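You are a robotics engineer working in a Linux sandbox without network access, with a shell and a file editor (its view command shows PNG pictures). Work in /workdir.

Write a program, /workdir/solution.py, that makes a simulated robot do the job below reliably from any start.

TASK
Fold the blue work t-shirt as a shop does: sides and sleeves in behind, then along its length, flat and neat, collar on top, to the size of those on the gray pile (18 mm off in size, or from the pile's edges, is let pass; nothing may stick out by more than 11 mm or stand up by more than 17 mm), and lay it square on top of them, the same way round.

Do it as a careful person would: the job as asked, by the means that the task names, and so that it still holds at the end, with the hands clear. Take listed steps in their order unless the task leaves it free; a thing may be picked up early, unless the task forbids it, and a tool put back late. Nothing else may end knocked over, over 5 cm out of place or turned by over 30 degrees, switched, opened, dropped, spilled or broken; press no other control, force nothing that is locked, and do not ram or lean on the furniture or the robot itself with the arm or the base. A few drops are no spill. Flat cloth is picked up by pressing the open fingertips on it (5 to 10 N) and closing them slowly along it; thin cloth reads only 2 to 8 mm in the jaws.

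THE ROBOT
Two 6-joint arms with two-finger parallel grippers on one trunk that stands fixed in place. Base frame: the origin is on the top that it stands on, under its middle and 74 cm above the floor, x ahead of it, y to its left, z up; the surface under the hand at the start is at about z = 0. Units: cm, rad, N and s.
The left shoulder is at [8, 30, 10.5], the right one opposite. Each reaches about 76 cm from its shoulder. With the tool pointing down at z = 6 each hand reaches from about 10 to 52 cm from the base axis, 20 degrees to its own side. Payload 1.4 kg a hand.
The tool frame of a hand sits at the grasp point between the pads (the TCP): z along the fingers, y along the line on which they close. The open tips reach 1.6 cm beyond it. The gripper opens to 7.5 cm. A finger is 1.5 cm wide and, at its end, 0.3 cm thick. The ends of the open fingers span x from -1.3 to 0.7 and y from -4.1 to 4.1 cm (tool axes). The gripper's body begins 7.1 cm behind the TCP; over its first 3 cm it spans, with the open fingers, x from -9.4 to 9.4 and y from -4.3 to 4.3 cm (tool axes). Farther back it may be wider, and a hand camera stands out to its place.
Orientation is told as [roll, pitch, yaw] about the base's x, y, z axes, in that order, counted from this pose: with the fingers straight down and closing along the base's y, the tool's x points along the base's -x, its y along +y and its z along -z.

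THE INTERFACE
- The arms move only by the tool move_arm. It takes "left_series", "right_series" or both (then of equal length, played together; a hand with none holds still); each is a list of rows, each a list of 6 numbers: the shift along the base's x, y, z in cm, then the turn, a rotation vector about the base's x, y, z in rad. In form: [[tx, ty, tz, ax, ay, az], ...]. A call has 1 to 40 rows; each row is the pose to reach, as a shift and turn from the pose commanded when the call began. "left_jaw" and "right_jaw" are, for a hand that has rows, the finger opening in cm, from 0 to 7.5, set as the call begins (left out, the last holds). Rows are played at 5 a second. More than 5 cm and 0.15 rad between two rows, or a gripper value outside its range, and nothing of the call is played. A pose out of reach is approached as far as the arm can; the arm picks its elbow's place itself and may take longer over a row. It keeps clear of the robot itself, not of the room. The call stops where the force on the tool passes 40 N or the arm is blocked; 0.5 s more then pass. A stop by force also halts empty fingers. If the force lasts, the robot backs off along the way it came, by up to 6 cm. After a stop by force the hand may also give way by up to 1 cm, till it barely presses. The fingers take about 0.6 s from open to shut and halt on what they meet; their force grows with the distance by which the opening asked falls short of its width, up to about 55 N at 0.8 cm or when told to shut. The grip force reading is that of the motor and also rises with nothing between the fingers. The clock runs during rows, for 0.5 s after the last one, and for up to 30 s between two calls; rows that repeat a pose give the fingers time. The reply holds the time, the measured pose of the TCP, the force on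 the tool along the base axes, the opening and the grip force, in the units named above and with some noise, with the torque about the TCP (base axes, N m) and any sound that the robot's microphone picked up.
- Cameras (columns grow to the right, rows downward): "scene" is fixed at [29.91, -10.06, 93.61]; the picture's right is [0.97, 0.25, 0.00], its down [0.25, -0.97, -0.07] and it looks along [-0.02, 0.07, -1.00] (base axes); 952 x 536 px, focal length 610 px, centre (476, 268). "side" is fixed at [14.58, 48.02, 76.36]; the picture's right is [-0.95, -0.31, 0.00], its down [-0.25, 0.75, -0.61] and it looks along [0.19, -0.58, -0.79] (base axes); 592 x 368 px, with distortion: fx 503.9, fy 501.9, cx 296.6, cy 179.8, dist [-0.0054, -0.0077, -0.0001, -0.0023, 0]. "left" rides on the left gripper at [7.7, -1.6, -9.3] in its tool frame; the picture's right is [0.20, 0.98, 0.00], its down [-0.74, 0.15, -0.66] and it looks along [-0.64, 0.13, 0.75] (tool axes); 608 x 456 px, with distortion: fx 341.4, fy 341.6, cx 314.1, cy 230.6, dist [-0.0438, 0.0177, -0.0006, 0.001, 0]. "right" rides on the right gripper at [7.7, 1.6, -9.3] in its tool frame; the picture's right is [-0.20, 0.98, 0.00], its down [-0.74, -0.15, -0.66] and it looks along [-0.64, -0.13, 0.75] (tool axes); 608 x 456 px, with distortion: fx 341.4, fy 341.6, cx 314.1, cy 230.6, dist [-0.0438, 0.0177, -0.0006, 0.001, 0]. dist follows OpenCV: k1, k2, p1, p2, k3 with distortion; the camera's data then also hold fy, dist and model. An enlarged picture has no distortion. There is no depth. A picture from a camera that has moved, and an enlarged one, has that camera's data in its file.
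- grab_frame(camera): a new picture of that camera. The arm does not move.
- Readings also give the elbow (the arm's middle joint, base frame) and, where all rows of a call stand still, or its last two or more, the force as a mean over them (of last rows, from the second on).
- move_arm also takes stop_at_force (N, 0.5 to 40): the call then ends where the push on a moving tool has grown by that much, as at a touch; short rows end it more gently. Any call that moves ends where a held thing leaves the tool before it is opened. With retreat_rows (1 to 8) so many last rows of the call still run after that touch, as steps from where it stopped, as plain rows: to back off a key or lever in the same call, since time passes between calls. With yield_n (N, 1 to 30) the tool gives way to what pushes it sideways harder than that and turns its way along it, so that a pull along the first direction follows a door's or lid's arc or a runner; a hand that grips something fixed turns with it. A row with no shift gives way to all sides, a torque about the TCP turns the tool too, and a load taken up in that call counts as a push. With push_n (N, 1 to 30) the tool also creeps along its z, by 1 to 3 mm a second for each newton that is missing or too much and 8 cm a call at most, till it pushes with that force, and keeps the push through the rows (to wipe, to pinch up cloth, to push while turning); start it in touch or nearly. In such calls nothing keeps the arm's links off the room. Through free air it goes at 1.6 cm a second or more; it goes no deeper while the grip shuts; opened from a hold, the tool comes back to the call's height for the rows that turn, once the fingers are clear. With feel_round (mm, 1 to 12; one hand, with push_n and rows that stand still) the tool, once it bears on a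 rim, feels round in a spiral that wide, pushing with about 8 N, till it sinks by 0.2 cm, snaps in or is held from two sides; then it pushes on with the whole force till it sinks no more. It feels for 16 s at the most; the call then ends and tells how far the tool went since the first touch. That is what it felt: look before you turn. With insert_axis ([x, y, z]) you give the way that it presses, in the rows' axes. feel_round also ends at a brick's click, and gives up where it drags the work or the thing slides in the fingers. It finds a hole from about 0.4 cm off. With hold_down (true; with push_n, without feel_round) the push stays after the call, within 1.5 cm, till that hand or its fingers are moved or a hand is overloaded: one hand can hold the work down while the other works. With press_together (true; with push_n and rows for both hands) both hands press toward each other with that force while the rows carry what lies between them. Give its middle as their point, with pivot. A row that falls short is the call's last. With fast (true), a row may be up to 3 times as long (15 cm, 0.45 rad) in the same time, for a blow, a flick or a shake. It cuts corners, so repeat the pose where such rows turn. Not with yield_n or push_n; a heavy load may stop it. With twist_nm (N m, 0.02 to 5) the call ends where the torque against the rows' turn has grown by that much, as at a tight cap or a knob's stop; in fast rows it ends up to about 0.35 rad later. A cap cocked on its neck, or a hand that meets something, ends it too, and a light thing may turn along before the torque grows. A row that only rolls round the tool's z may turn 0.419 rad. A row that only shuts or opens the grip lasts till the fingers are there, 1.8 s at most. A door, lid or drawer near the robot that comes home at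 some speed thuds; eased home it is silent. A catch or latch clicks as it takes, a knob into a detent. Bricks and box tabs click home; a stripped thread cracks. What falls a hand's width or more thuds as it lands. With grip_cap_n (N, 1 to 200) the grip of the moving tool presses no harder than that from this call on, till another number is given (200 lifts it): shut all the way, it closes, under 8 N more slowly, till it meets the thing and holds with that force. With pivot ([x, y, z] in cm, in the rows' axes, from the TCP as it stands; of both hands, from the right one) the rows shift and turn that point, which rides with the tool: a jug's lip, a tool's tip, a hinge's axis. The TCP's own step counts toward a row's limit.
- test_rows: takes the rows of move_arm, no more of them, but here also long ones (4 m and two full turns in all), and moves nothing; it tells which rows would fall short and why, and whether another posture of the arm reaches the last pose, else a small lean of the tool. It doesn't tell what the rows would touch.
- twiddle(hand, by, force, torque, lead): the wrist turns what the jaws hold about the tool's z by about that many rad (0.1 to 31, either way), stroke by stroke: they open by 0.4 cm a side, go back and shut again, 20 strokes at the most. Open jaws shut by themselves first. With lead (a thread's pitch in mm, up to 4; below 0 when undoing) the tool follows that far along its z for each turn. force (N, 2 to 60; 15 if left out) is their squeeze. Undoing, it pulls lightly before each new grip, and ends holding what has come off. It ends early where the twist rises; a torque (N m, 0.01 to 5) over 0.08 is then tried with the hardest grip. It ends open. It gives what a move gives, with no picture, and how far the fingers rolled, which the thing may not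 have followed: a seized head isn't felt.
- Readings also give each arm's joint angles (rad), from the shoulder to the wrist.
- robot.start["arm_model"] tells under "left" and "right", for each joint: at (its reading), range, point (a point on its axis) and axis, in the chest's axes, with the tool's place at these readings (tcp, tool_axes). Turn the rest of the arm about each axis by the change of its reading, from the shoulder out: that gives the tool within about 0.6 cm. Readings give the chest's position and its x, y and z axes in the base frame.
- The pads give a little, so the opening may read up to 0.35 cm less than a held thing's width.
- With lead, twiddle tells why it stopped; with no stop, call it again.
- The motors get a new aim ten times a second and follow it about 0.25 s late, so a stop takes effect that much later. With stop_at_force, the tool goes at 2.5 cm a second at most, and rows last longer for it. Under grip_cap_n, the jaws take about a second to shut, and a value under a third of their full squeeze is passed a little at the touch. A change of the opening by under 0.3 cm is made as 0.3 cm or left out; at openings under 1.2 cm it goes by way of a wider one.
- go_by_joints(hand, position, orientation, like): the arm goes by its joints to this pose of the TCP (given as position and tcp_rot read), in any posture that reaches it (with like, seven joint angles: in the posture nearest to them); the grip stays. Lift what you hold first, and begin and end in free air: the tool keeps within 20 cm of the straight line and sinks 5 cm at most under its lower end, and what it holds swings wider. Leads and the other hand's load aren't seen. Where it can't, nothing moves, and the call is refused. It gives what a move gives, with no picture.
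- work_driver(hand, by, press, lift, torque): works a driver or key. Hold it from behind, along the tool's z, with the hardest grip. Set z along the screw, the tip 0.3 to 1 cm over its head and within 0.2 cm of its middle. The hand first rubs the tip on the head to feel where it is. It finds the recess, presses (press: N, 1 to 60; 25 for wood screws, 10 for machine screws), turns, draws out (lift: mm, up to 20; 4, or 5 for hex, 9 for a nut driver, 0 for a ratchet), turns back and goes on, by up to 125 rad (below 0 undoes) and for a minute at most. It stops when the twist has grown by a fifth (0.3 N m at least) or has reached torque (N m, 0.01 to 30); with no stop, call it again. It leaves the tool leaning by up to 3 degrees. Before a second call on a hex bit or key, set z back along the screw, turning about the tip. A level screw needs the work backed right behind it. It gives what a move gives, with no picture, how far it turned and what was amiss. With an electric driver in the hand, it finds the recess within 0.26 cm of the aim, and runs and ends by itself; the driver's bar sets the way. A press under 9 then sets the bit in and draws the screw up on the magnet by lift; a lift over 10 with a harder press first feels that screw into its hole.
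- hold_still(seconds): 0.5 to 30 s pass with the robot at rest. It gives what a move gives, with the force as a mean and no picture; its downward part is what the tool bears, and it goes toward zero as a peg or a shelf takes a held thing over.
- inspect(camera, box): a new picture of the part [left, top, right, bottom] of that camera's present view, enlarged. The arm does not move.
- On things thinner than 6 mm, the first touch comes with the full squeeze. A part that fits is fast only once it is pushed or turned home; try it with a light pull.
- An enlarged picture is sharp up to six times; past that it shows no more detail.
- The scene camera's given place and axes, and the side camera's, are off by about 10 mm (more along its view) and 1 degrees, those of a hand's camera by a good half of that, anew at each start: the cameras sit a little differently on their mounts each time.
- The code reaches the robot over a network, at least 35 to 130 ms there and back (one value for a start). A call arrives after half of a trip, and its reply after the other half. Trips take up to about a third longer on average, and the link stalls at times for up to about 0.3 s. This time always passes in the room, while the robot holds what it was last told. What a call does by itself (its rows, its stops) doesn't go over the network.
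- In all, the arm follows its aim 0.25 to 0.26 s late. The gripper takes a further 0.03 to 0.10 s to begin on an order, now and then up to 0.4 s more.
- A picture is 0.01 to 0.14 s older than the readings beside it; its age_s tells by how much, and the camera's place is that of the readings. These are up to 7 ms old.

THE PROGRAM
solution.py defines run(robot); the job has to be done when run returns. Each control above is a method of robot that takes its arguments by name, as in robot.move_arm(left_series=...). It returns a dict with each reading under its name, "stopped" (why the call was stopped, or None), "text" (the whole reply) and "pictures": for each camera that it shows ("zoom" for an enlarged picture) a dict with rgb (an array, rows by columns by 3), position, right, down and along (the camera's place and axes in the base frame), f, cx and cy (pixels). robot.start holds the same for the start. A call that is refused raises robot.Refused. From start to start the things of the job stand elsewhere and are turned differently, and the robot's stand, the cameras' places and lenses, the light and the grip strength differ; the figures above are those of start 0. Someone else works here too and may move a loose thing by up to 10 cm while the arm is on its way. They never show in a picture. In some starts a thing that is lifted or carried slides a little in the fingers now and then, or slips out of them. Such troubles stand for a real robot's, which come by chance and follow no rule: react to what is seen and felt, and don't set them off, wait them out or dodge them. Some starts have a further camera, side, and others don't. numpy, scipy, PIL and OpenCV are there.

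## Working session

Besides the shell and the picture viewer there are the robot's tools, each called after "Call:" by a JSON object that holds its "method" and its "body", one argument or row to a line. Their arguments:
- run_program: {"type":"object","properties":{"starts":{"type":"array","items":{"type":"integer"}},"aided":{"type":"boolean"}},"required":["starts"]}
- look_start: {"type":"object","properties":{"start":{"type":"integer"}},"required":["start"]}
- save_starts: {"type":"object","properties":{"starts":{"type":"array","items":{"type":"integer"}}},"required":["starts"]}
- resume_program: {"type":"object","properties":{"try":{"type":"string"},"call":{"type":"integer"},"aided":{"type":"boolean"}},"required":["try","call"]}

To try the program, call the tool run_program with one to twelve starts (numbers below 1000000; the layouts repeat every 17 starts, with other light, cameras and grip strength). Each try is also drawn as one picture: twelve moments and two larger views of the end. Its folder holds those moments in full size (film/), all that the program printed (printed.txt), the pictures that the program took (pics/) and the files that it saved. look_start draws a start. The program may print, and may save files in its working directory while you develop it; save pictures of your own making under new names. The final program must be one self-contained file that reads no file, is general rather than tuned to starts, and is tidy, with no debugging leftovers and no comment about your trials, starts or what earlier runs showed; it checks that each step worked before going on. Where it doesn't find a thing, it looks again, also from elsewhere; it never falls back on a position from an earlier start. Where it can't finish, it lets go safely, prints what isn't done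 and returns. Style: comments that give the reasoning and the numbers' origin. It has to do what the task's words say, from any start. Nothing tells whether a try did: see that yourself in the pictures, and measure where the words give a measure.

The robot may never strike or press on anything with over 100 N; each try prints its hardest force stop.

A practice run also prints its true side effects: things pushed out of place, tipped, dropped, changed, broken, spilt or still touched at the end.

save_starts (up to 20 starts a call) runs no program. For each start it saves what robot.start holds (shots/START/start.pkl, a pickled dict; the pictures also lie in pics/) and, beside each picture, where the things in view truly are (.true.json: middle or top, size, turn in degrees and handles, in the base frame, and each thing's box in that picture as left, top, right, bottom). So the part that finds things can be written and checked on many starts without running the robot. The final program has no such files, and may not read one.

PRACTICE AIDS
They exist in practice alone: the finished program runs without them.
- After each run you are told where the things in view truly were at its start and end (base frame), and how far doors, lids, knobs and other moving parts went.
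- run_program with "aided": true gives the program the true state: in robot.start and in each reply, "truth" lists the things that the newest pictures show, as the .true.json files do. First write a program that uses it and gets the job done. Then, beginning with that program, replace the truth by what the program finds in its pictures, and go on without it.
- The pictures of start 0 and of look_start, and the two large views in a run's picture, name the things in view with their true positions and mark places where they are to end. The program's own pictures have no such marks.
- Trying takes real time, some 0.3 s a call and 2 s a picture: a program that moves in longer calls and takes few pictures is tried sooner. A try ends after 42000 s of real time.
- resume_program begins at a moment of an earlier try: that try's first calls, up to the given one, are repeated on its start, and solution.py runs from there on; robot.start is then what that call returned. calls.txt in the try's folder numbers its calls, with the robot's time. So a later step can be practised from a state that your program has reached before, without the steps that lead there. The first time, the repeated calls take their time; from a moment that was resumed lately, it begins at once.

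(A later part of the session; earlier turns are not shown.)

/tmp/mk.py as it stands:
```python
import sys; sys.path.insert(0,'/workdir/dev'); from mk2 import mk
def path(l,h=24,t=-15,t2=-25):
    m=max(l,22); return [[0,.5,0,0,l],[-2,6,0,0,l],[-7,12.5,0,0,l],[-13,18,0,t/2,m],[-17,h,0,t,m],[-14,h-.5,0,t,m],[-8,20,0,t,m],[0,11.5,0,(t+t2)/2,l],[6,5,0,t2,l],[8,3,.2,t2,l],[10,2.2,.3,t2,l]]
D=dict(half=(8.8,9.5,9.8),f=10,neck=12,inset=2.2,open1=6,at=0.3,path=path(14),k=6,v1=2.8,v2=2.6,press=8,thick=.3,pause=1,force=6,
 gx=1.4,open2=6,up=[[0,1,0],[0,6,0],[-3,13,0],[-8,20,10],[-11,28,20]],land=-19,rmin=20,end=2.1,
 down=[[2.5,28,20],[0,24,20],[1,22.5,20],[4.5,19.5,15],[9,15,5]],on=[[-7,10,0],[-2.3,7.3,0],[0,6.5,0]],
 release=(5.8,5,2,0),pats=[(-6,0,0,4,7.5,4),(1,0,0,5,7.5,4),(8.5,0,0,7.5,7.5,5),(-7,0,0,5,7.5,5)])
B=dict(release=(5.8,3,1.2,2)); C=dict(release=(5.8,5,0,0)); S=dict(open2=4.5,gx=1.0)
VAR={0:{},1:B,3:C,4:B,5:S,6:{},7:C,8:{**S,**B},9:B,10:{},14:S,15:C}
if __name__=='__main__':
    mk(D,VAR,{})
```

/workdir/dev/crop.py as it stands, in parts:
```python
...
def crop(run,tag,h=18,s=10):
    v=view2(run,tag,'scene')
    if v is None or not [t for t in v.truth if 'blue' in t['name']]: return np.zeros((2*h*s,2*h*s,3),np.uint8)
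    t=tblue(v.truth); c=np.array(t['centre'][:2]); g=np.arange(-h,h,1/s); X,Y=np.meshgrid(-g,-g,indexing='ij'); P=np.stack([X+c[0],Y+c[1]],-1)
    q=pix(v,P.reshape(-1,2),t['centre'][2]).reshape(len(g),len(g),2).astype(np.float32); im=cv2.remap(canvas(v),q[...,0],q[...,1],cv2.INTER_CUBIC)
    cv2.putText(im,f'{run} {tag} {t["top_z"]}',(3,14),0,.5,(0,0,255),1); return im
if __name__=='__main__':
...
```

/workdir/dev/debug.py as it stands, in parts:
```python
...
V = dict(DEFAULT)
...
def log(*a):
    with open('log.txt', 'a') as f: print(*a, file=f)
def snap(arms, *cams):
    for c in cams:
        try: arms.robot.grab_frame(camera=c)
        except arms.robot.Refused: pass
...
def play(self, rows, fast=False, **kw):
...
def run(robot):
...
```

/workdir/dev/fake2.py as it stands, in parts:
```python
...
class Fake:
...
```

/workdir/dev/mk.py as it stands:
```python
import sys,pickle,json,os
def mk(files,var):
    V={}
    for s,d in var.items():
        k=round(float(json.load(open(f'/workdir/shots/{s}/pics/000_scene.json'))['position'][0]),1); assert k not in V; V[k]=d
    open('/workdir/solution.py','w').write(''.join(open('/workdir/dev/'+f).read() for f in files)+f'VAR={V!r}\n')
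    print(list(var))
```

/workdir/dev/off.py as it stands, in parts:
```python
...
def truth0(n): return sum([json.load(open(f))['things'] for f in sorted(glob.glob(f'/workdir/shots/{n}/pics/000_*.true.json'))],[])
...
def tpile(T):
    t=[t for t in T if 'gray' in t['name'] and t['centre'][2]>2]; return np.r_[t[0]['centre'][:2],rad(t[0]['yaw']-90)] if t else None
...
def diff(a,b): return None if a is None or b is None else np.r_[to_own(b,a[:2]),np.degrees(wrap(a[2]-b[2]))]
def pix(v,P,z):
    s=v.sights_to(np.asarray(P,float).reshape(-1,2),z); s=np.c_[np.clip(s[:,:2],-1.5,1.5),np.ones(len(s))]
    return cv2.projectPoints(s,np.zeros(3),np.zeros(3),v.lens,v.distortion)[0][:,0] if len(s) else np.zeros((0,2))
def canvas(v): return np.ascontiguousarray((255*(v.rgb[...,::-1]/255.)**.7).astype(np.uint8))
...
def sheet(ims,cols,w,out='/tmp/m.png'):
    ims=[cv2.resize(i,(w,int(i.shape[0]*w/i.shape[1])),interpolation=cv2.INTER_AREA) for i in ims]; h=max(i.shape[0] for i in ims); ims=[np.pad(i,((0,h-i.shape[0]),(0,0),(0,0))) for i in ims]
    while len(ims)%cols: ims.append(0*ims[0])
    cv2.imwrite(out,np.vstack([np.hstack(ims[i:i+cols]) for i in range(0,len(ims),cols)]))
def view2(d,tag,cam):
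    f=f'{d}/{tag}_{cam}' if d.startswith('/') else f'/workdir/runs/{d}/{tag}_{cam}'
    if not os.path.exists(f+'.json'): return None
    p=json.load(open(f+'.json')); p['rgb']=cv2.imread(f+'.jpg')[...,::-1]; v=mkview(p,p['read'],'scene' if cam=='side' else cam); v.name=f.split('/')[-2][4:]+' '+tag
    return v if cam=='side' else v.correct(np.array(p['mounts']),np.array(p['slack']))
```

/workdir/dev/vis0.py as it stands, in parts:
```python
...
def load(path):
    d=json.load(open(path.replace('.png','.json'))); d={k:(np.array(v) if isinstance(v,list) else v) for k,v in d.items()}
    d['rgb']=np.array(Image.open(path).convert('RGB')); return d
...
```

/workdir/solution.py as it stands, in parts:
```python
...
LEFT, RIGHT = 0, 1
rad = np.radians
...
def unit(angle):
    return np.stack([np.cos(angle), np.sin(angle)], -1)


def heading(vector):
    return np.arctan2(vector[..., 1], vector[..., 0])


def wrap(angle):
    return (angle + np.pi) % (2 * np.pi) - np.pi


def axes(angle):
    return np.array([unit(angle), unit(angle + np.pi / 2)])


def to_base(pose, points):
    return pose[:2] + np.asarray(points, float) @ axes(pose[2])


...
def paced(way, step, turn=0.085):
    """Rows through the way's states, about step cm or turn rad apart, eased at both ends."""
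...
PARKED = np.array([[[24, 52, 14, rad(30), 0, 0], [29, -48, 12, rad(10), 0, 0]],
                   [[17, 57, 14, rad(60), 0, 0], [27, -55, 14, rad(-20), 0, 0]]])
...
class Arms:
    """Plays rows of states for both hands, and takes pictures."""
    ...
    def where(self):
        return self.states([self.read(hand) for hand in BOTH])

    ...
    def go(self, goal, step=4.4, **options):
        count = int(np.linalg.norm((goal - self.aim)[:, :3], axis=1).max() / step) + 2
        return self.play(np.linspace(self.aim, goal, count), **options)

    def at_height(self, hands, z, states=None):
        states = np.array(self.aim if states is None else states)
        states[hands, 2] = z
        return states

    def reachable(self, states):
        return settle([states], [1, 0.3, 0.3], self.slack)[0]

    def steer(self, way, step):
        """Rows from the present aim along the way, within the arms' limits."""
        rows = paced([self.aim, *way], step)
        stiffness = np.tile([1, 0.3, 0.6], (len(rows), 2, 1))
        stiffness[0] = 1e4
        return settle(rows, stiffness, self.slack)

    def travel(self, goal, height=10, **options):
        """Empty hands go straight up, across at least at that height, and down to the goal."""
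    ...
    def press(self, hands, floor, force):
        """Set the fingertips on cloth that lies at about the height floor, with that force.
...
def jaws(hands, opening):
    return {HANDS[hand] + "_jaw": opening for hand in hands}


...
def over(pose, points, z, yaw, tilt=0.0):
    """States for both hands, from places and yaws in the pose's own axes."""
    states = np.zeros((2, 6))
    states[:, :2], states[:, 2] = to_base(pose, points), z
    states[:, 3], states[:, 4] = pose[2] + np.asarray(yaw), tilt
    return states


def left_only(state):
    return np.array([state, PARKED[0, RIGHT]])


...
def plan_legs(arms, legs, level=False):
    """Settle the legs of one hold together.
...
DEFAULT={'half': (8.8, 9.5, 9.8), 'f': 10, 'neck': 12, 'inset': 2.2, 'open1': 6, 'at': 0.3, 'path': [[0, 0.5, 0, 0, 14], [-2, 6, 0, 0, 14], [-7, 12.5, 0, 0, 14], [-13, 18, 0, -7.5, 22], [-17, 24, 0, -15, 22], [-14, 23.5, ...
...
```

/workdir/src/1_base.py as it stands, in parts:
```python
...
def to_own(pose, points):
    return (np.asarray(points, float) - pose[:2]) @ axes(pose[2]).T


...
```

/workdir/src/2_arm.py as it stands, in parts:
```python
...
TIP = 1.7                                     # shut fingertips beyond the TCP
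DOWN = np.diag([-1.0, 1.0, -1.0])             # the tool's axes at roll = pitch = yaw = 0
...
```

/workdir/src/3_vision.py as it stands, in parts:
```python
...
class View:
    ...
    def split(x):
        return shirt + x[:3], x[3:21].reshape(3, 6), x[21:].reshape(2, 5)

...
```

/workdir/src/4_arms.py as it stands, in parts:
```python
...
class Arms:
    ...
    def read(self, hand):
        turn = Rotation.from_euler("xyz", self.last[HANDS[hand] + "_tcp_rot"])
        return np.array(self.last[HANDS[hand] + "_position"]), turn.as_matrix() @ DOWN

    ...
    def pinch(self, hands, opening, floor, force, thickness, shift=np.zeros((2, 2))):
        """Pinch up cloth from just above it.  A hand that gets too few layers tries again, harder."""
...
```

View /tmp/m.png

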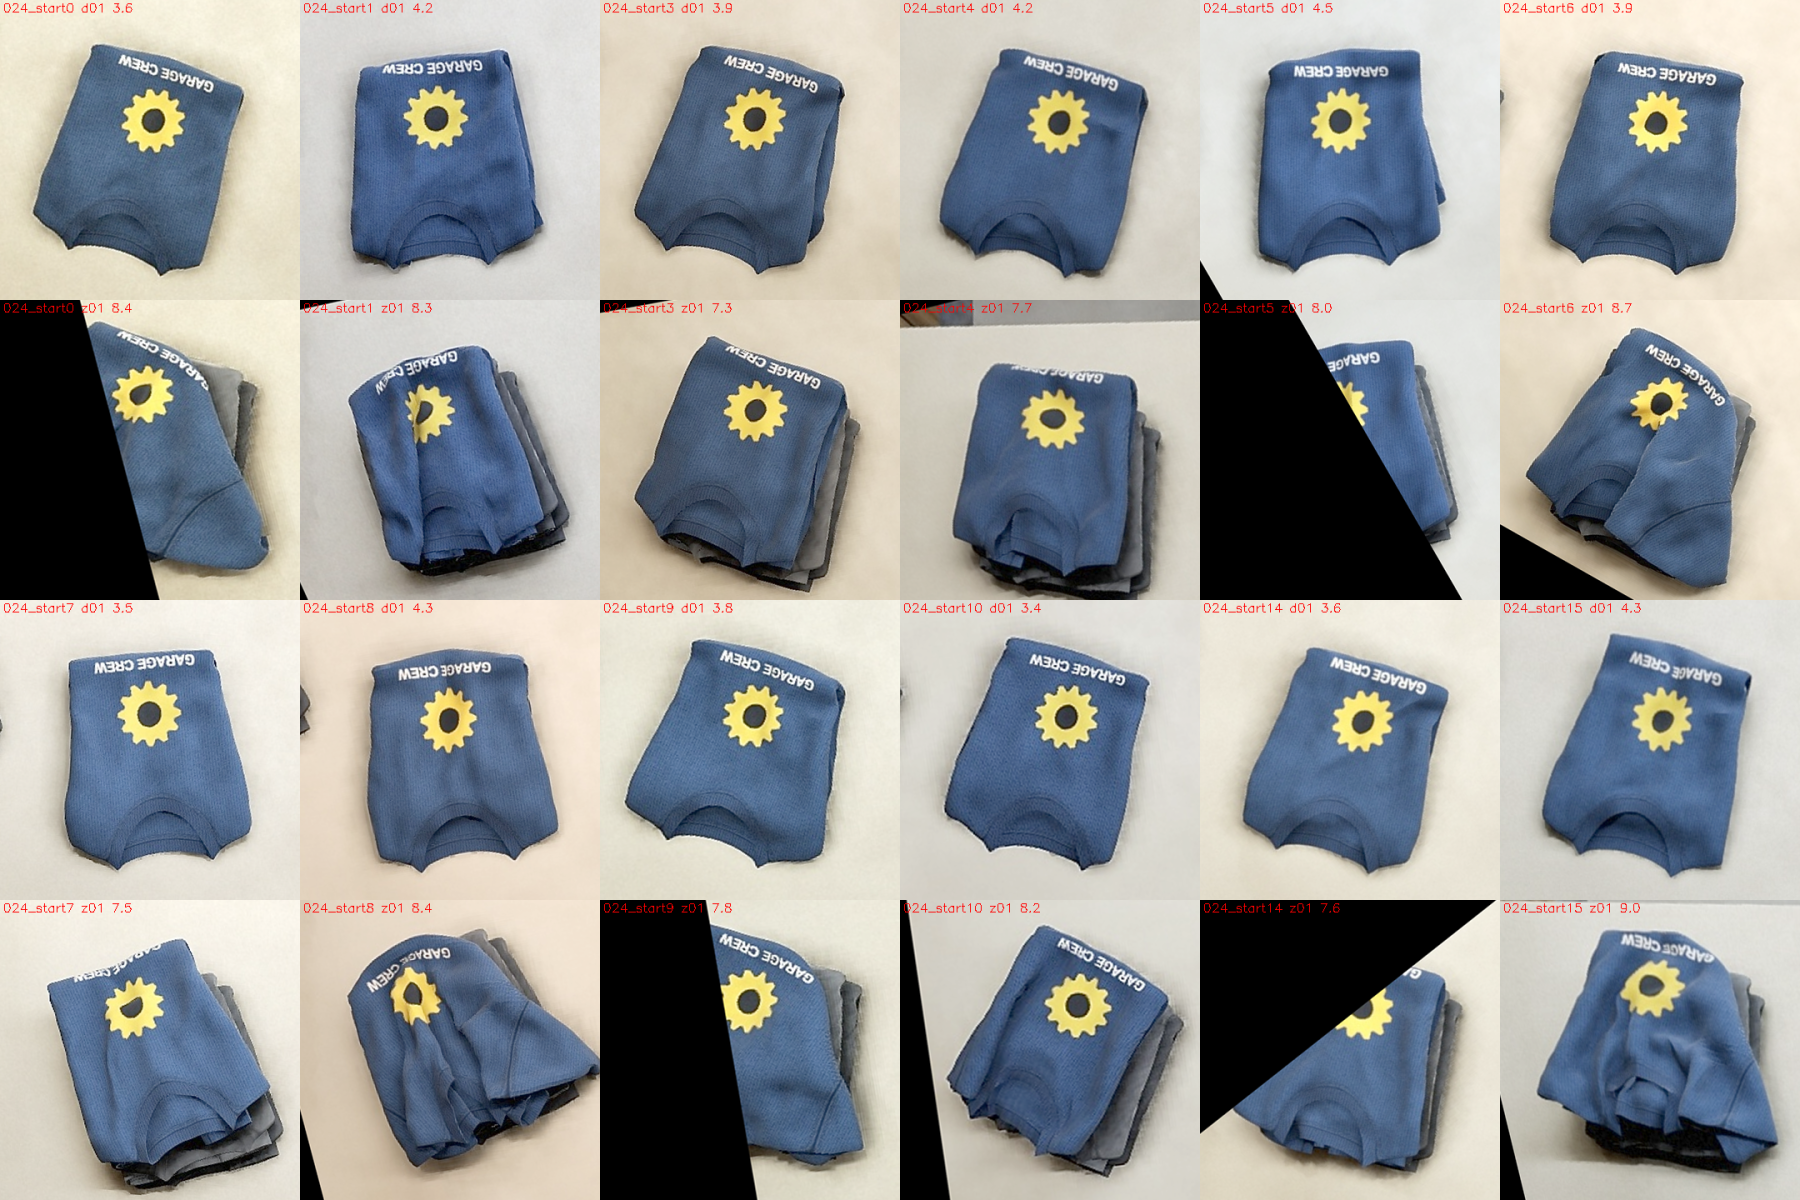

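```bash
cd /workdir; cat > /tmp/t7.py <<'E'
import re,sys,json,numpy as np
exec(open('/workdir/dev/off.py').read())
np.set_printoptions(precision=1)
for n in sys.argv[2:]:
    L=open(f'/workdir/runs/{sys.argv[1]}_start{n}/log.txt').read(); p=tpile(truth0(n))
    print(n,*[l for l in L.split('\n') if l.startswith(('LAY','package'))]); 
    m=re.search(r'target \[(.*?)\]',L); print('   target',diff(np.array(m[1].split(),float),p) if m else None, 'w',re.findall(r'd go<set_jaws<pinch.*\n.* w (.*)',L))
    for m in re.finditer(r'  TRUTH (d0[3-6]) \d+ (.*)',L):
        t=json.loads(m[2]); r=json.load(open(f'/workdir/runs/{sys.argv[1]}_start{n}/{m[1]}_scene.json'))['read']
        M=Rotation.from_euler('xyz',r['left_tcp_rot']); tip=np.array(r['left_position'])+TIP*(M.as_matrix()@DOWN)[:,2]; y=M.as_euler('ZXY')[0]; f=y-np.sign(y)*np.pi/2; P=np.r_[tip[:2],f]
        o=lambda q: np.r_[to_own(P,q[:2]),q[2]]
        print('  ',m[1],'hand',np.r_[to_own(p,tip[:2]),tip[2]],'neck',o(t['neck']),'hem',o(t['own_corners'][1]),o(t['own_corners'][0]),'sl',o(t['own_corners'][2]),o(t['own_corners'][3]))
E
python3 /tmp/t7.py 024 0 6 8 9 15 3 7 4 10 14 1 5 | cut -c1-170
```

```text
0 package [33.91  7.08 -0.28] 24.796724663988925 [array([-0.08, 10.19]), array([  0.05, -10.18]), array([-0.03, 12.38])] LAY land -19.0 end 10.298362331994463
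   target [0.  0.3 0.8] w ['0.53']
   d03 hand [ -4.5 -31.6  27.5] neck [-2.   4.1  7.1] hem [-0.2  1.8  6.5] [3.9 0.1 0.7] sl [-1.6 -0.3 11.4] [-0.7 -6.7  1.1]
   d04 hand [-16.4   0.2  27.7] neck [-0.7  4.6  7.5] hem [0.9 2.1 7.2] [ 1.9 -3.   0.9] sl [-0.9  0.8 12.1] [-0.2 -7.3  0.6]
   d05 hand [-14.6  -0.2  19.3] neck [-2.7  5.1  0.2] hem [-2.6  2.2  0.2] [-1.1 -1.7  0.2] sl [-4.   1.2  4.3] [-1.7 -7.5  0.1]
   d06 hand [10.   0.4  6.6] neck [-19.5   6.5   5.6] hem [-20.3   3.    5.1] [-23.6  -1.3   1.9] sl [-15.8   0.6   7.1] [-22.  -12.4   0.1]
6 package [33.99 -8.79 -0.18] 25.46637057170608 [array([-0.13, 10.34]), array([  0.13, -10.34]), array([ 0.  , 12.73])] LAY land -13.5 end 10.63318528585304
   target [ 0.9 -0.7 -0.2] w ['0.48']
   d03 hand [  7.9 -30.1  27.3] neck [1.1 5.  4.9] hem [1.5 2.8 5.4] [ 2.  -3.1  0.4] sl [-0.   1.9  7. ] [0.6 1.7 3.7]
   d04 hand [-10.2  -0.6  27.6] neck [1.3 2.6 5.7] hem [3.  0.8 6.7] [10.7 -8.7  4.3] sl [ 2.9 -0.6  8.2] [-5.2 -7.2  1. ]
   d05 hand [-8.3 -0.8 19.5] neck [-2.1  2.3  4.3] hem [0.4 1.2 4.4] [ 9.3 -7.7  5.5] sl [-1.6 -1.   5.1] [-6.5 -7.9  0.1]
   d06 hand [11.4 -0.7  6.7] neck [-19.9   0.8   4.6] hem [-17.3   0.8   5.8] [-8.3 -7.5  4.3] sl [-18.   -1.8   5.8] [-23.  -10.8   1.3]
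8 package [34.52  9.28  0.12] 25.947251999037874 [array([-0.15, 10.39]), array([  0.09, -10.41]), array([-0.06, 12.95])] LAY land -19.0 end 10.873625999518937
   target [0.1 0.8 0.6] w ['0.38']
   d03 hand [-23.3 -24.1  27.3] neck [-2.7  1.1  3.8] hem [4.1 4.4 1.7] [ 3.2 -3.9  1.1] sl [1.8 1.6 2.9] [-4.7 -6.4  1.7]
   d04 hand [-16.7   0.4  27.8] neck [-1.7  0.1  4.3] hem [4.1 3.1 2.9] [ 3.9 -4.8  1.9] sl [2.6 1.1 3.5] [-3.7 -7.6  2. ]
   d05 hand [-14.6   0.6  19.3] neck [-5.6  0.6  0.2] hem [1.9 1.6 2.3] [ 1.  -5.1  0.2] sl [-0.   2.5  0.1] [-5.5 -8.3  0.1]
   d06 hand [10.6  0.6  6.5] neck [-22.5   1.5   7.3] hem [-22.3   0.6   4.3] [-24.8  -4.6   3.7] sl [-23.9   1.8   3.5] [-22.3 -12.8   1.3]
9 package [34.28  8.97 -0.29] 25.017263387835357 [array([-0.16, 11.  ]), array([  0.15, -11.  ]), array([-0.  , 12.51])] LAY land -17.0 end 10.408631693917679
   target [ 0.8 -0.6  0.3] w ['0.4']
   d03 hand [ -1.4 -31.4  27.3] neck [-3.9  5.3  6.5] hem [-0.1  3.2  5.4] [ 2.  -3.9  0.5] sl [-1.2  0.2 10.6] [-0.4 -2.1  3.3]
   d04 hand [-13.7  -0.5  27.8] neck [-4.8  3.4  7.1] hem [0.8 4.  6.5] [ 6.5 -8.2  4.3] sl [ 1.1  1.9 11.4] [-0.7 -1.6  2.4]
   d05 hand [-11.7  -0.9  19.4] neck [-6.8  3.7  0.3] hem [-3.8  4.3  0.2] [ 5.2 -7.4  4.3] sl [-2.8  1.   3.3] [-3.5 -4.   0.1]
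   d06 hand [11.1 -0.5  6.6] neck [-21.2   5.7   6.2] hem [-20.9   5.8   5.2] [-11.2  -6.7   4.3] sl [-16.5   0.8   7.2] [-23.8  -7.1   2.2]
15 package [34.48 10.94 -0.3 ] 27.12713839158233 [array([-0.12, 10.31]), array([  0.16, -10.31]), array([ 0.04, 13.56])] LAY land -19.0 end 11.463569195791166
   target [ 1.2 -0.  -0.7] w ['0.34']
   d03 hand [ -8.9 -33.2  27.3] neck [-4.2  2.4  4.6] hem [0.2 6.9 3.4] [ 4.6 -3.7  0.8] sl [-0.4  0.3  6.3] [ 0.7 -2.3  1.9]
   d04 hand [-15.5   0.1  27.8] neck [-3.3  0.2  5.1] hem [-0.4  5.1  3.8] [ 8.1 -7.1  4.3] sl [ 1.1 -0.9  6.7] [ 1.1 -6.4  2.1]
   d05 hand [-13.5  -0.1  19.6] neck [-6.4  0.5  0.2] hem [-3.7  6.2  0.2] [ 5.7 -6.6  4.6] sl [-1.9  0.5  0.6] [-0.4 -7.3  0.1]
   d06 hand [12.2  0.3  6.5] neck [-22.2  -0.2   8.1] hem [-21.3   6.    5.7] [-18.9  -8.    4.3] sl [-21.   -1.6   6.7] [-24.3 -10.4   3. ]
3 package [34.54 -6.43 -0.26] 25.323809181812933 [array([-0.12, 10.37]), array([  0.1 , -10.37]), array([-0.02, 12.66])] LAY land -17.0 end 10.561904590906467
   target [ 0.1 -0.7  0.2] w ['0.65']
   d03 hand [ -0.4 -31.8  27.2] neck [-1.6  5.   9. ] hem [0.2 4.9 9.3] [-0.8 -0.8  5.9] sl [-2.4 -0.8 13.3] [-0.1  6.5 15.7]
   d04 hand [-14.3  -0.3  27.7] neck [-0.4  4.7  8.8] hem [0.3 4.8 9.2] [-0.3  0.1  6.3] sl [-3.1  0.5 13.6] [ 0.1  7.  15.4]
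   d05 hand [-12.7  -0.5  19.5] neck [-2.3  4.8  0.4] hem [-1.7  5.2  1. ] [-3.9 -0.1  0.4] sl [-4.   0.   5.4] [-0.1  7.   6.9]
   d06 hand [10.3 -0.2  6.6] neck [-19.6   3.9   5.3] hem [-18.5   4.8   5.1] [-20.7  -1.7   4.8] sl [-14.8  -1.3   7. ] [-12.2   7.    5.2]
7 package [34.17  9.61  0.09] 25.45116495643249 [array([-0.12, 10.23]), array([  0.15, -10.23]), array([ 0.02, 12.73])] LAY land -19.0 end 10.625582478216245
   target [1.8 1.4 1.1] w ['0.46']
   d03 hand [-19.4 -26.3  27.4] neck [ 2.4 -1.2  6.2] hem [3.2 1.2 4.8] [ 3.  -2.7  4.4] sl [-0.5 -3.3 11.9] [ 2.   1.9 11.1]
   d04 hand [-14.8   0.8  27.9] neck [ 1.6 -1.2  6.6] hem [2.8 1.4 5.2] [ 2.  -2.8  4.6] sl [-1.3 -3.5 12.3] [ 1.5  2.  11.5]
   d05 hand [-12.8   0.9  19.4] neck [-2.8 -0.6  0.2] hem [-1.9  0.7  0.1] [-0.5 -4.3  0.3] sl [-5.1 -3.5  4.7] [-1.8  2.9  3.8]
   d06 hand [12.4  1.5  6.6] neck [-21.   -2.3   5.3] hem [-21.7   0.8   5.1] [-22.2  -4.4   5. ] sl [-15.1  -5.9   6.3] [-16.2   2.1   5.1]
4 package [33.49  6.04 -0.3 ] 25.259326090002816 [array([-0.09, 10.26]), array([  0.07, -10.26]), array([-0.02, 12.63])] LAY land -19.0 end 10.529663045001408
   target [0.4 0.5 0.7] w ['0.6']
   d03 hand [ -8.3 -32.8  27.1] neck [-4.3  2.1  7.1] hem [0.4 3.3 4.9] [-1.8  0.1  6.9] sl [-2.7 -2.  11.4] [ 1.2  3.2 14. ]
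   d04 hand [-16.3   0.3  27.8] neck [-3.6  1.7  7.7] hem [1.2 2.7 5.9] [-1.2 -0.3  7.6] sl [-2.2 -2.4 12. ] [ 1.5  2.7 14.9]
   d05 hand [-14.4   0.   19.3] neck [-4.9  2.   0.3] hem [-2.9  3.1  0.4] [-2.7 -0.8  0.3] sl [-3.5 -2.4  4. ] [0.5 3.  6.4]
   d06 hand [10.6  0.7  6.6] neck [-19.6   3.2   7.7] hem [-20.6   5.2   5.3] [-19.7   0.6   6.2] sl [-15.5  -1.4   6.8] [-12.3   4.8   5.3]
10 package [34.14  7.22 -0.3 ] 25.517208697743083 [array([-0.09, 10.05]), array([  0.12, -10.05]), array([ 0.03, 12.76])] LAY land -19.0 end 10.658604348871542
   target [ 1.1  0.5 -1.5] w ['0.39']
   d03 hand [ 10.3 -30.   27.3] neck [-3.4  2.   4.7] hem [1.  4.2 4.8] [-1.1  0.6  3.6] sl [-2.5 -1.   8.6] [ 0.4  5.7 12.3]
   d04 hand [-15.5   0.8  27.7] neck [-3.7  1.3  6.1] hem [-0.8  4.7  6.2] [2.1 2.8 4.4] sl [1.  0.4 9. ] [-1.5  5.4 13.7]
   d05 hand [-13.5   0.6  19.4] neck [-6.8  0.7  0.4] hem [-3.4  4.2  0.1] [0.5 2.2 1.4] sl [-3.2 -1.3  1.2] [-1.3  5.7  5.6]
   d06 hand [11.6 -0.   6.6] neck [-21.9  -0.    6.5] hem [-20.8   3.4   5.2] [-22.2  -1.4   4.7] sl [-18.4  -2.7   5.6] [-14.1   4.8   5. ]
14 package [34.09  9.48 -0.3 ] 24.501364781756894 [array([-0.11, 10.  ]), array([  0.11, -10.  ]), array([-0.01, 12.25])] LAY land -19.0 end 10.150682390878448
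   target [ 0.3 -0.3  0.8] w ['0.43']
   d03 hand [ -4.8 -33.4  27.2] neck [-4.2  1.3  6.7] hem [0.6 2.6 4.1] [-1.4  0.2  4.9] sl [-1.1 -3.   9.3] [ 0.1  5.7 12.6]
   d04 hand [-16.4  -0.2  27.6] neck [-3.6  0.9  6.9] hem [0.9 3.  4.4] [-0.3  0.6  5.2] sl [ 0.3 -2.5  9.4] [-0.4  6.1 13. ]
   d05 hand [-14.3  -0.5  19.3] neck [-6.7  1.2  0.8] hem [-3.8  3.   0.2] [-4.7  1.3  0.3] sl [-2.5 -2.1  2.1] [-0.   6.4  5. ]
   d06 hand [10.3  0.1  6.6] neck [-21.1   0.7   6.2] hem [-22.5   3.2   5.2] [-21.9   0.1   5.2] sl [-18.3  -2.8   5.2] [-14.7   5.9   5.2]
1 package [33.87 11.    0.09] 25.217682076667465 [array([-0.13, 10.61]), array([  0.1 , -10.61]), array([-0.03, 12.61])] LAY land -17.5 end 10.508841038333733
   target [-1.9  0.2  0.5] w ['0.55']
   d03 hand [-18.9 -25.6  27.4] neck [-2.9 -0.3  8.2] hem [ 0.8 -0.7  6.7] [-1.1 -3.7  6.1] sl [-4.6 -3.2 13. ] [ 1.4  0.9 14.4]
   d04 hand [-16.7  -0.4  27.7] neck [-1.8  1.7  8.7] hem [1.6 2.  7.4] [-0.7 -1.   6.1] sl [-4.  -1.1 13.2] [ 1.7  3.2 15.2]
   d05 hand [-15.    0.2  19.4] neck [-2.9  2.6  0.4] hem [-0.2  1.4  0.2] [-4.2 -2.   0.2] sl [-4.1 -1.3  4.9] [1.1 3.6 6.5]
   d06 hand [8.6 0.1 7.1] neck [-19.5   3.1   5.4] hem [-20.3   2.7   5. ] [-21.5  -2.8   5.3] sl [-15.5  -1.5   7.3] [-12.9   4.4   5.1]
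5 package [34.23  7.63  0.1 ] 25.90932679892341 [array([-0.17, 10.43]), array([  0.09, -10.43]), array([-0.08, 12.95])] LAY land -16.0 end 10.854663399461705
   target [-0.   0.5 -0.5] w ['0.36']
   d03 hand [-12.3 -29.   27.3] neck [-1.2 -0.3  4.6] hem [0.7 4.3 3.1] [-1.5 -3.1  4.7] sl [-3.8 -2.6  9.1] [ 1.   2.2 10.2]
   d04 hand [-13.3   0.4  27.7] neck [0.9 1.7 5.2] hem [-0.1  5.4  4. ] [-1.4 -1.   4.7] sl [-2.4 -1.2  9. ] [ 0.8  4.  11. ]
   d05 hand [-11.6   0.8  19.3] neck [-4.1  2.   0.1] hem [-4.   6.   0.2] [-2.6 -3.7  0.2] sl [-7.  -1.6  1.9] [-2.5  4.3  2.8]
   d06 hand [10.8  0.3  6.6] neck [-21.7   1.1   4.4] hem [-21.1   5.9   5.5] [-18.5  -8.4   5.4] sl [-18.2  -3.7   7.5] [-16.9   3.5   5.3]
```

```bash
cd /workdir; mkdir -p old/src024; cp src/* dev/debug.py /tmp/mk.py old/src024/; cat >> dev/debug.py <<'E'
def arc(a, b, n):
    t = wrap(b[2] - a[2]) + 1e-6; s = np.linspace(0, 1, n); d = b[:2] - a[:2]
    return np.c_[a[:2] + np.linalg.norm(d) * (np.sin(s * t / 2) / np.sin(t / 2))[:, None] * unit(heading(d) + (s - 1) * t / 2), a[2] + s * t]
def tp(up=True):
    c, y = LASTPILE[up]; return np.r_[c[:2], rad(y - 90)]
def exp_push(arms):
    arms.travel(arms.reachable(PARKED[1])); snap(arms, 'scene', 'side'); home = tp(); th = rad(V['th'])
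    q = to_base(home, V['q']); goal = np.r_[q - np.array(V['q']) @ axes(home[2] + th), home[2] + th]
    def stroke(a, b, side, x, opening, yaw, tilt, lean, top=0):
        st = lambda p, out, z: left_only(over(p, [x, side * (11.2 + out)], z, rad(yaw), rad(tilt))[LEFT] + [0, 0, 0, 0, 0, rad(lean)])
        P = arc(a, b, 9); z = 4.1 if top else V['zp']
        legs = plan_legs(arms, [paced([st(a, 2.2, z)] + [st(p, 0, z) for p in P[:5]], 1.6), paced([st(p, 0, z) for p in P[4:]], 1.6)], opening > 0)
        arms.travel(arms.at_height([LEFT], z + 3, legs[0][0]), **jaws([LEFT], opening))
        if top:
            arms.press([LEFT], z, top)
            for l in legs: l[:, 0, 2] = arms.aim[0, 2]
        else: arms.go(legs[0][0], 1.7)
        snap(arms, 'left')
        for l, p in zip(legs, P[[4, 8]]):
            arms.play(l); snap(arms, 'scene', 'left', 'side'); u, w = tp(), tp(False)
            log('PUSH miss', to_own(p, u[:2]), np.degrees(u[2] - p[2]).round(), 'lower', to_own(u, w[:2]), np.degrees(w[2] - u[2]).round(), 'tip', to_own(w, arms.where()[0, :2]), arms.where()[0, 2].round(1))
        arms.play(arms.steer([st(b, 1.5, z + 1), st(b, 2, 9)], 2.5))
    log('PUSH lower', to_own(home, tp(False)[:2]), np.degrees(tp(False)[2] - home[2]).round())
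    stroke(home, goal, *V['out'])
    stroke(tp(), home, *V['back'])
    arms.travel(arms.reachable(PARKED[1]))
if 'exp' in DEFAULT:
    def _run(spy): spy.arms = Arms(spy); exp_push(spy.arms)
E
cat > /tmp/mk3.py <<'E'
import sys; sys.path.insert(0,'/workdir/dev'); from mk2 import mk
D=dict(exp=1,th=40,q=(12,0),zp=1.1,out=(1,-9,0,45,-15,-10),back=(-1,-6.5,7.5,-90,0,-15))
mk(D,{15:{},14:dict(q=(8,-3),th=50),4:dict(q=(16,0),th=30,out=(1,-6.5,7.5,90,0,-15)),7:dict(th=30,out=(0,-8,7.5,0,0,0,10)),11:dict(th=30,out=(0,-8,7.5,0,0,0,20),back=(-1,-9,0,-60,15,-15))},{})
E
python3 /tmp/mk3.py; cat > /tmp/t8.py <<'E'
import sys; ns=sys.argv[1:]; sys.argv=sys.argv[:1]; exec(open('/workdir/dev/fake2.py').read())
for n in ns:
    os.makedirs('/tmp/fx',exist_ok=True); os.chdir('/tmp/fx'); os.system('rm -f *')
    sp=importlib.util.spec_from_file_location('sol','/workdir/solution.py'); m=importlib.util.module_from_spec(sp); sp.loader.exec_module(m)
    f=Fake(n,m); m.LASTPILE[True]=m.LASTPILE[False]=(list(f.pile[:2]),np.degrees(f.pile[2])+90)
    m.run(f); print(n,''.join(l[:90].rstrip()+'\n' for l in open('log.txt').readlines()[1:] if '!!' in l or 'left' in l))
E
timeout 200 python3 /tmp/t8.py 15 14 4 7 11 | cut -c1-60
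```

```text
[15, 14, 4, 7, 11] []
15      left [17. 57. 14.] [60.  0.  2.] err [-0. -0. -0.] F
     left [39.5  57.13  4.1 ] [ 41. -15.  -1.] err [-0. -0. 
     left [36.07 47.34  1.1 ] [ 60. -15.  -8.] err [-0. -0. 
     left [35.63 39.08  1.1 ] [ 80. -15.  -9.] err [ 0. -0. 
     left [34.48 40.72  9.  ] [ 80. -15. -10.] err [ 0. -0. 
     left [39.66 30.22  4.1 ] [-95.  -0. -15.] err [ 0.  0. 
     left [39.85 32.41  1.1 ] [-95.  -0. -15.] err [ 0.  0. 
     left [39.67 30.42  9.  ] [-95.  -0. -15.] err [ 0.  0. 
     left [17. 57. 14.] [60.  0.  2.] err [ 0. -0. -0.] F [-

14      left [17. 57. 14.] [60.  0.  2.] err [ 0. -0. -0.] F
     left [41.41 56.18  4.1 ] [ 33. -15.   2.] err [ 0. -0. 
     left [34.54 46.85  1.1 ] [ 56. -15.  -7.] err [ 0. -0. 
     left [31.84 37.65  1.1 ] [ 81. -15.  -9.] err [ 0.  0. 
     left [30.66 39.27  9.  ] [ 81. -15. -10.] err [0. 0. 0.
     left [37.35 29.57  4.1 ] [-104.   -0.  -15.] err [-0. -
     left [37.88 31.71  1.1 ] [-104.   -0.  -15.] err [-0. -
     left [37.4  29.76  9.  ] [-104.   -0.  -15.] err [-0.  
     left [17. 57. 14.] [60.  0.  2.] err [0. 0. 0.] F [-0.2

4      left [17. 57. 14.] [60.  0.  2.] err [ 0. -0. -0.] F 
     left [40.98 51.79  4.1 ] [84. -0. -9.] err [ 0. -0. -0.
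     left [37.84 43.71  1.1 ] [ 98.  -0. -13.] err [ 0.  0. 
     left [36.59 37.27  1.1 ] [113.  -0. -14.] err [ 0.  0. 
     left [35.81 39.11  9.  ] [113.  -0. -15.] err [ 0.  0. 
     left [37.72 25.19  4.1 ] [-97.  -0. -15.] err [-0.  0. 
     left [37.98 27.38  1.1 ] [-97.  -0. -15.] err [-0.  0. 
     left [37.74 25.39  9.  ] [-97.  -0. -15.] err [-0.  0. 
     left [17. 57. 14.] [60.  0.  2.] err [ 0. -0. -0.] F [-

7      left [17. 57. 14.] [60.  0.  2.] err [ 0. -0. -0.] F 
     left [36.54 38.4   7.1 ] [19. -0. -0.] err [-0. -0.  0.
     left [36.54 38.4   3.4 ] [19. -0. -0.] err [-0. -0.  0.
     left [36.54 38.4   1.99] [19. -0. -0.] err [-0. -0. -0.
     left [38.87 33.72  1.99] [34. -0. -0.] err [-0. -0. -0.
     left [42.33 29.81  1.99] [49. -0. -0.] err [ 0. -0. -0.
     left [42.33 29.81  9.  ] [49. -0. -0.] err [-0. -0.  0.
     left [42.32 26.21  4.1 ] [-71.   0. -15.] err [-0.  0. 
     left [41.6  28.29  1.1 ] [-71.  -0. -15.] err [-0.  0. 
     left [42.25 26.4   9.  ] [-71.   2. -15.] err [-0.  0. 
     left [17. 57. 14.] [60.  0.  2.] err [0. 0. 0.] F [1.1,

11      left [17. 57. 14.] [60.  0.  2.] err [-0. -0. -0.] F
     left [37.2 38.1  7.1] [-0.  0. -0.] err [-0.  0.  0.] F
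     left [37.2 38.1  3.4] [-0.  0. -0.] err [-0.  0.  0.] F
     left [37.2  38.1   0.53] [-0.  0. -0.] err [-0.  0. -0.
     left [37.88 32.92  0.53] [15.  0. -0.] err [-0.  0. -0.
     left [39.88 28.1   0.53] [30.  0. -0.] err [-0.  0. -0.
     left [39.88 28.1   9.  ] [30.  0. -0.] err [-0.  0.  0.
     left [36.2 24.7  4.1] [-60.  15. -15.] err [-0.  0. -0.
     left [36.2 26.9  1.1] [-60.  15. -15.] err [ 0.  0. -0.
     left [36.2 24.9  9. ] [-60.  15. -15.] err [ 0.  0. -0.
     left [17. 57. 14.] [60.  0.  2.] err [ 0.  0. -0.] F [-
```

Call:
{"method": "run_program", "body": {
  "starts": [15,14,4,7,11],
  "aided": true
}}

```text
start 15: the program ran to its end; ended at 33 s after 30 calls; force stops 0; side effects: none; picture: runs/025_start15/film.png
truly, at the start (base frame, cm): blue work t-shirt middle [37.8, -10.6, 0.2], its own corners (two of the hem, then the upper outer ends) [[52.6, 17.5, 0.2], [16.4, 12.8, 0.3], [12.2, -26.7, 0.3], [66.7, -19.6, 0.3]], the middle of its top edge [40.7, -32.8, 0.2], 100% lying open; folded gray t-shirt middle [47.3, 43.0, 3.1], turned 85.0 degrees; folded gray t-shirt middle [46.4, 43.1, 1.0], turned 82.0 degrees; white wash tub middle [7.0, -56.0, 3.5], turned 90.0 degrees
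truly, at the end (base frame, cm): blue work t-shirt middle [37.8, -10.6, 0.2], its own corners (two of the hem, then the upper outer ends) [[52.6, 17.5, 0.2], [16.4, 12.8, 0.3], [12.2, -26.7, 0.3], [66.7, -19.6, 0.3]], the middle of its top edge [40.7, -32.8, 0.2], 100% lying open; white wash tub middle [7.0, -56.0, 3.5], turned 90.0 degrees; folded gray t-shirt middle [47.4, 43.2, 3.1], turned 95.0 degrees; folded gray t-shirt middle [46.2, 42.4, 1.0], turned 92.0 degrees

start 14: the program ran to its end; ended at 35 s after 30 calls; force stops 0; side effects: none; picture: runs/025_start14/film.png
truly, at the start (base frame, cm): blue work t-shirt middle [34.1, -9.9, 0.2], its own corners (two of the hem, then the upper outer ends) [[43.1, 20.6, 0.2], [8.5, 8.9, 0.3], [12.1, -30.6, 0.3], [64.1, -13.1, 0.3]], the middle of its top edge [41.2, -31.1, 0.2], 100% lying open; folded gray t-shirt middle [46.9, 41.0, 3.1], turned 76.0 degrees; folded gray t-shirt middle [46.0, 41.2, 1.0], turned 74.0 degrees; white wash tub middle [7.0, -56.0, 3.5], turned 90.0 degrees
truly, at the end (base frame, cm): blue work t-shirt middle [34.1, -9.9, 0.2], its own corners (two of the hem, then the upper outer ends) [[43.1, 20.6, 0.2], [8.5, 8.9, 0.3], [12.1, -30.6, 0.3], [64.1, -13.1, 0.3]], the middle of its top edge [41.2, -31.1, 0.2], 100% lying open; white wash tub middle [7.0, -56.0, 3.5], turned 90.0 degrees; folded gray t-shirt middle [47.0, 40.9, 3.1], turned 78.0 degrees; folded gray t-shirt middle [46.1, 41.2, 1.0], turned 76.0 degrees

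start 4: the program ran to its end; ended at 33 s after 30 calls; force stops 0; side effects: none; picture: runs/025_start4/film.png
truly, at the start (base frame, cm): blue work t-shirt middle [36.7, -12.1, 0.2], its own corners (two of the hem, then the upper outer ends) [[48.0, 17.6, 0.2], [12.6, 8.6, 0.3], [13.3, -31.1, 0.3], [66.4, -17.6, 0.3]], the middle of its top edge [42.3, -33.8, 0.2], 100% lying open; folded gray t-shirt middle [45.8, 37.7, 3.1], turned 83.0 degrees; folded gray t-shirt middle [44.9, 38.1, 1.0], turned 80.0 degrees; white wash tub middle [7.0, -56.0, 3.5], turned 90.0 degrees
truly, at the end (base frame, cm): blue work t-shirt middle [36.7, -12.1, 0.2], its own corners (two of the hem, then the upper outer ends) [[48.0, 17.6, 0.2], [12.6, 8.6, 0.3], [13.3, -31.1, 0.2], [66.4, -17.6, 0.3]], the middle of its top edge [42.3, -33.8, 0.2], 100% lying open; white wash tub middle [7.0, -56.0, 3.5], turned 90.0 degrees; folded gray t-shirt middle [47.1, 35.6, 3.1], turned 77.0 degrees; folded gray t-shirt middle [46.2, 36.5, 1.0], turned 73.0 degrees

start 7: the program ran to its end; ended at 30 s after 31 calls; force stops 0; side effects: none; picture: runs/025_start7/film.png
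truly, at the start (base frame, cm): blue work t-shirt middle [38.9, -11.7, 0.2], its own corners (two of the hem, then the upper outer ends) [[53.2, 16.7, 0.2], [17.1, 11.3, 0.3], [13.6, -28.2, 0.3], [67.9, -20.2, 0.3]], the middle of its top edge [42.2, -33.9, 0.2], 100% lying open; folded gray t-shirt middle [44.1, 41.0, 3.1], turned 109.0 degrees; folded gray t-shirt middle [43.2, 39.7, 1.0], turned 106.0 degrees; white wash tub middle [7.0, -56.0, 3.5], turned 90.0 degrees
truly, at the end (base frame, cm): blue work t-shirt middle [38.9, -11.7, 0.2], its own corners (two of the hem, then the upper outer ends) [[53.2, 16.7, 0.2], [17.1, 11.3, 0.3], [13.6, -28.2, 0.3], [67.9, -20.2, 0.3]], the middle of its top edge [42.2, -33.9, 0.2], 100% lying open; white wash tub middle [7.0, -56.0, 3.5], turned 90.0 degrees; folded gray t-shirt middle [43.5, 40.9, 3.1], turned 112.0 degrees; folded gray t-shirt middle [42.6, 39.9, 1.0], turned 109.0 degrees

start 11: the program ran to its end; ended at 29 s after 31 calls; force stops 0; side effects: none; picture: runs/025_start11/film.png
truly, at the start (base frame, cm): blue work t-shirt middle [34.0, -11.0, 0.2], its own corners (two of the hem, then the upper outer ends) [[42.9, 19.5, 0.2], [8.4, 7.8, 0.3], [12.1, -31.8, 0.3], [64.0, -14.2, 0.3]], the middle of its top edge [41.2, -32.2, 0.2], 100% lying open; folded gray t-shirt middle [45.2, 38.1, 3.1], turned 90.0 degrees; folded gray t-shirt middle [44.3, 37.7, 1.0], turned 87.0 degrees; white wash tub middle [7.0, -56.0, 3.5], turned 90.0 degrees
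truly, at the end (base frame, cm): blue work t-shirt middle [34.0, -11.0, 0.2], its own corners (two of the hem, then the upper outer ends) [[43.0, 19.5, 0.2], [8.4, 7.8, 0.3], [12.1, -31.8, 0.2], [64.0, -14.2, 0.2]], the middle of its top edge [41.2, -32.2, 0.2], 100% lying open; white wash tub middle [7.0, -56.0, 3.5], turned 90.0 degrees; folded gray t-shirt middle [46.5, 37.6, 3.1], turned 90.0 degrees; folded gray t-shirt middle [45.2, 36.3, 1.0], turned 90.0 degrees
```

```bash
cd /workdir; for n in 15 14 4 7 11; do echo == $n; grep -E "PUSH|!!" runs/025_start$n/log.txt | cut -c1-150; done; ls runs/025_start4
```

```text
== 15
PUSH lower [-0.91  0.02] -3.0
PUSH miss [0.38 0.88] -0.0 lower [-1.3 -1. ] -2.0 tip [-8.61 11.44] 0.9
PUSH miss [1.25 1.48] 3.0 lower [-0.87 -0.46] -3.0 tip [-9.46 10.41] 0.9
PUSH miss [-0.22  0.61] 4.0 lower [-1.14 -0.74] -2.0 tip [ -5.51 -10.89] 0.9
PUSH miss [0.09 0.11] 11.0 lower [-1.28 -0.67] -3.0 tip [ -6.31 -10.18] 1.7
== 14
PUSH lower [-0.92 -0.02] -2.0
PUSH miss [1.5  1.47] -11.0 lower [-0.9 -0.4] -3.0 tip [-11.76   7.49] 0.9
PUSH miss [3.99 3.8 ] -36.0 lower [-0.9 -0.4] -3.0 tip [-13.9   -1.94] 1.0
PUSH miss [ 0.07 -0.15] 1.0 lower [-0.92  0.1 ] -2.0 tip [ -5.5  -11.42] 0.9
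PUSH miss [ 0.12 -0.07] 2.0 lower [-0.94  0.11] -2.0 tip [ -5.71 -11.38] 1.0
== 4
PUSH lower [-0.94  0.29] -3.0
PUSH miss [-0.07 -0.22] -3.0 lower [-1.2  0. ] -4.0 tip [-6.2  11.33] 1.3
PUSH miss [-0.24 -0.44] -5.0 lower [-1.3 -0.1] -5.0 tip [-6.01 11.26] 1.6
PUSH miss [ 0.76 -1.77] -4.0 lower [-0.88  0.53] -5.0 tip [ -5.04 -11.33] 0.9
PUSH miss [ 1.55 -1.93] -6.0 lower [-1.08  0.67] -4.0 tip [ -5.15 -11.52] 0.9
== 7
PUSH lower [-1.27 -0.94] -3.0
PUSH miss [-0.35  0.72] -3.0 lower [-0.98 -0.46] -2.0 tip [-7.09 -0.12] 3.6
PUSH miss [-0.39  0.68] -2.0 lower [-0.73 -0.54] -3.0 tip [-7.38 -0.  ] 3.8
PUSH miss [-0.42  0.35] 2.0 lower [-0.93 -0.45] -2.0 tip [ -5.17 -11.2 ] 0.9
PUSH miss [-0.63  0.01] 3.0 lower [-1.12 -0.63] -3.0 tip [ -4.93 -11.04] 0.8
== 11
PUSH lower [-0.9 -0.4] -3.0
PUSH miss [-0.19  0.88] -7.0 lower [-1.24 -0.94] -3.0 tip [-6.85  0.01] 3.3
PUSH miss [-0.7   1.21] -9.0 lower [-1.14 -0.74] -3.0 tip [-7.03 -0.54] 3.4
PUSH miss [ 0.81 -0.28] -1.0 lower [-1.49 -1.56] 0.0 tip [ -7.98 -10.03] 1.7
PUSH miss [ 1.4 -0.5] -0.0 lower [-1.4 -1.4] 0.0 tip [ -8.21 -10.04] 2.0
calls.txt
film
film.png
log.txt
pics
printed.txt
s01_scene.jpg
s01_scene.json
s01_side.jpg
s01_side.json
s02_left.jpg
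s02_left.json
s03_left.jpg
s03_left.json
s03_scene.jpg
s03_scene.json
s03_side.jpg
s03_side.json
s04_left.jpg
s04_left.json
s04_scene.jpg
s04_scene.json
s04_side.jpg
s04_side.json
s05_left.jpg
s05_left.json
s06_left.jpg
s06_left.json
s06_scene.jpg
s06_scene.json
s06_side.jpg
s06_side.json
s07_left.jpg
s07_left.json
s07_scene.jpg
s07_scene.json
s07_side.jpg
s07_side.json
solution.py
z01_scene.jpg
z01_scene.json
z01_side.jpg
z01_side.json
```

```bash
cd /workdir; python3 - <<'E'
exec(open('/workdir/dev/off.py').read())
def crop(run,tag,h=17,s=10):
    v=view2(run,tag,'left'); p=tpile(truth0(int(run.split('start')[1]))); g=np.arange(-h,h,1/s); X,Y=np.meshgrid(-g,-g,indexing='ij')
    q=pix(v,to_base(p,np.stack([X,Y],-1).reshape(-1,2)),6).reshape(len(g),len(g),2).astype(np.float32); im=cv2.remap(canvas(v),q[...,0],q[...,1],cv2.INTER_CUBIC)
    cv2.putText(im,f'{run} {tag}',(3,14),0,.5,(0,0,255),1); return im
sheet([crop(f'024_start{n}',t) for t in ('e01','e06') for n in (3,7,4,10,14)],5,340)
E
```

```text
(no output)
```

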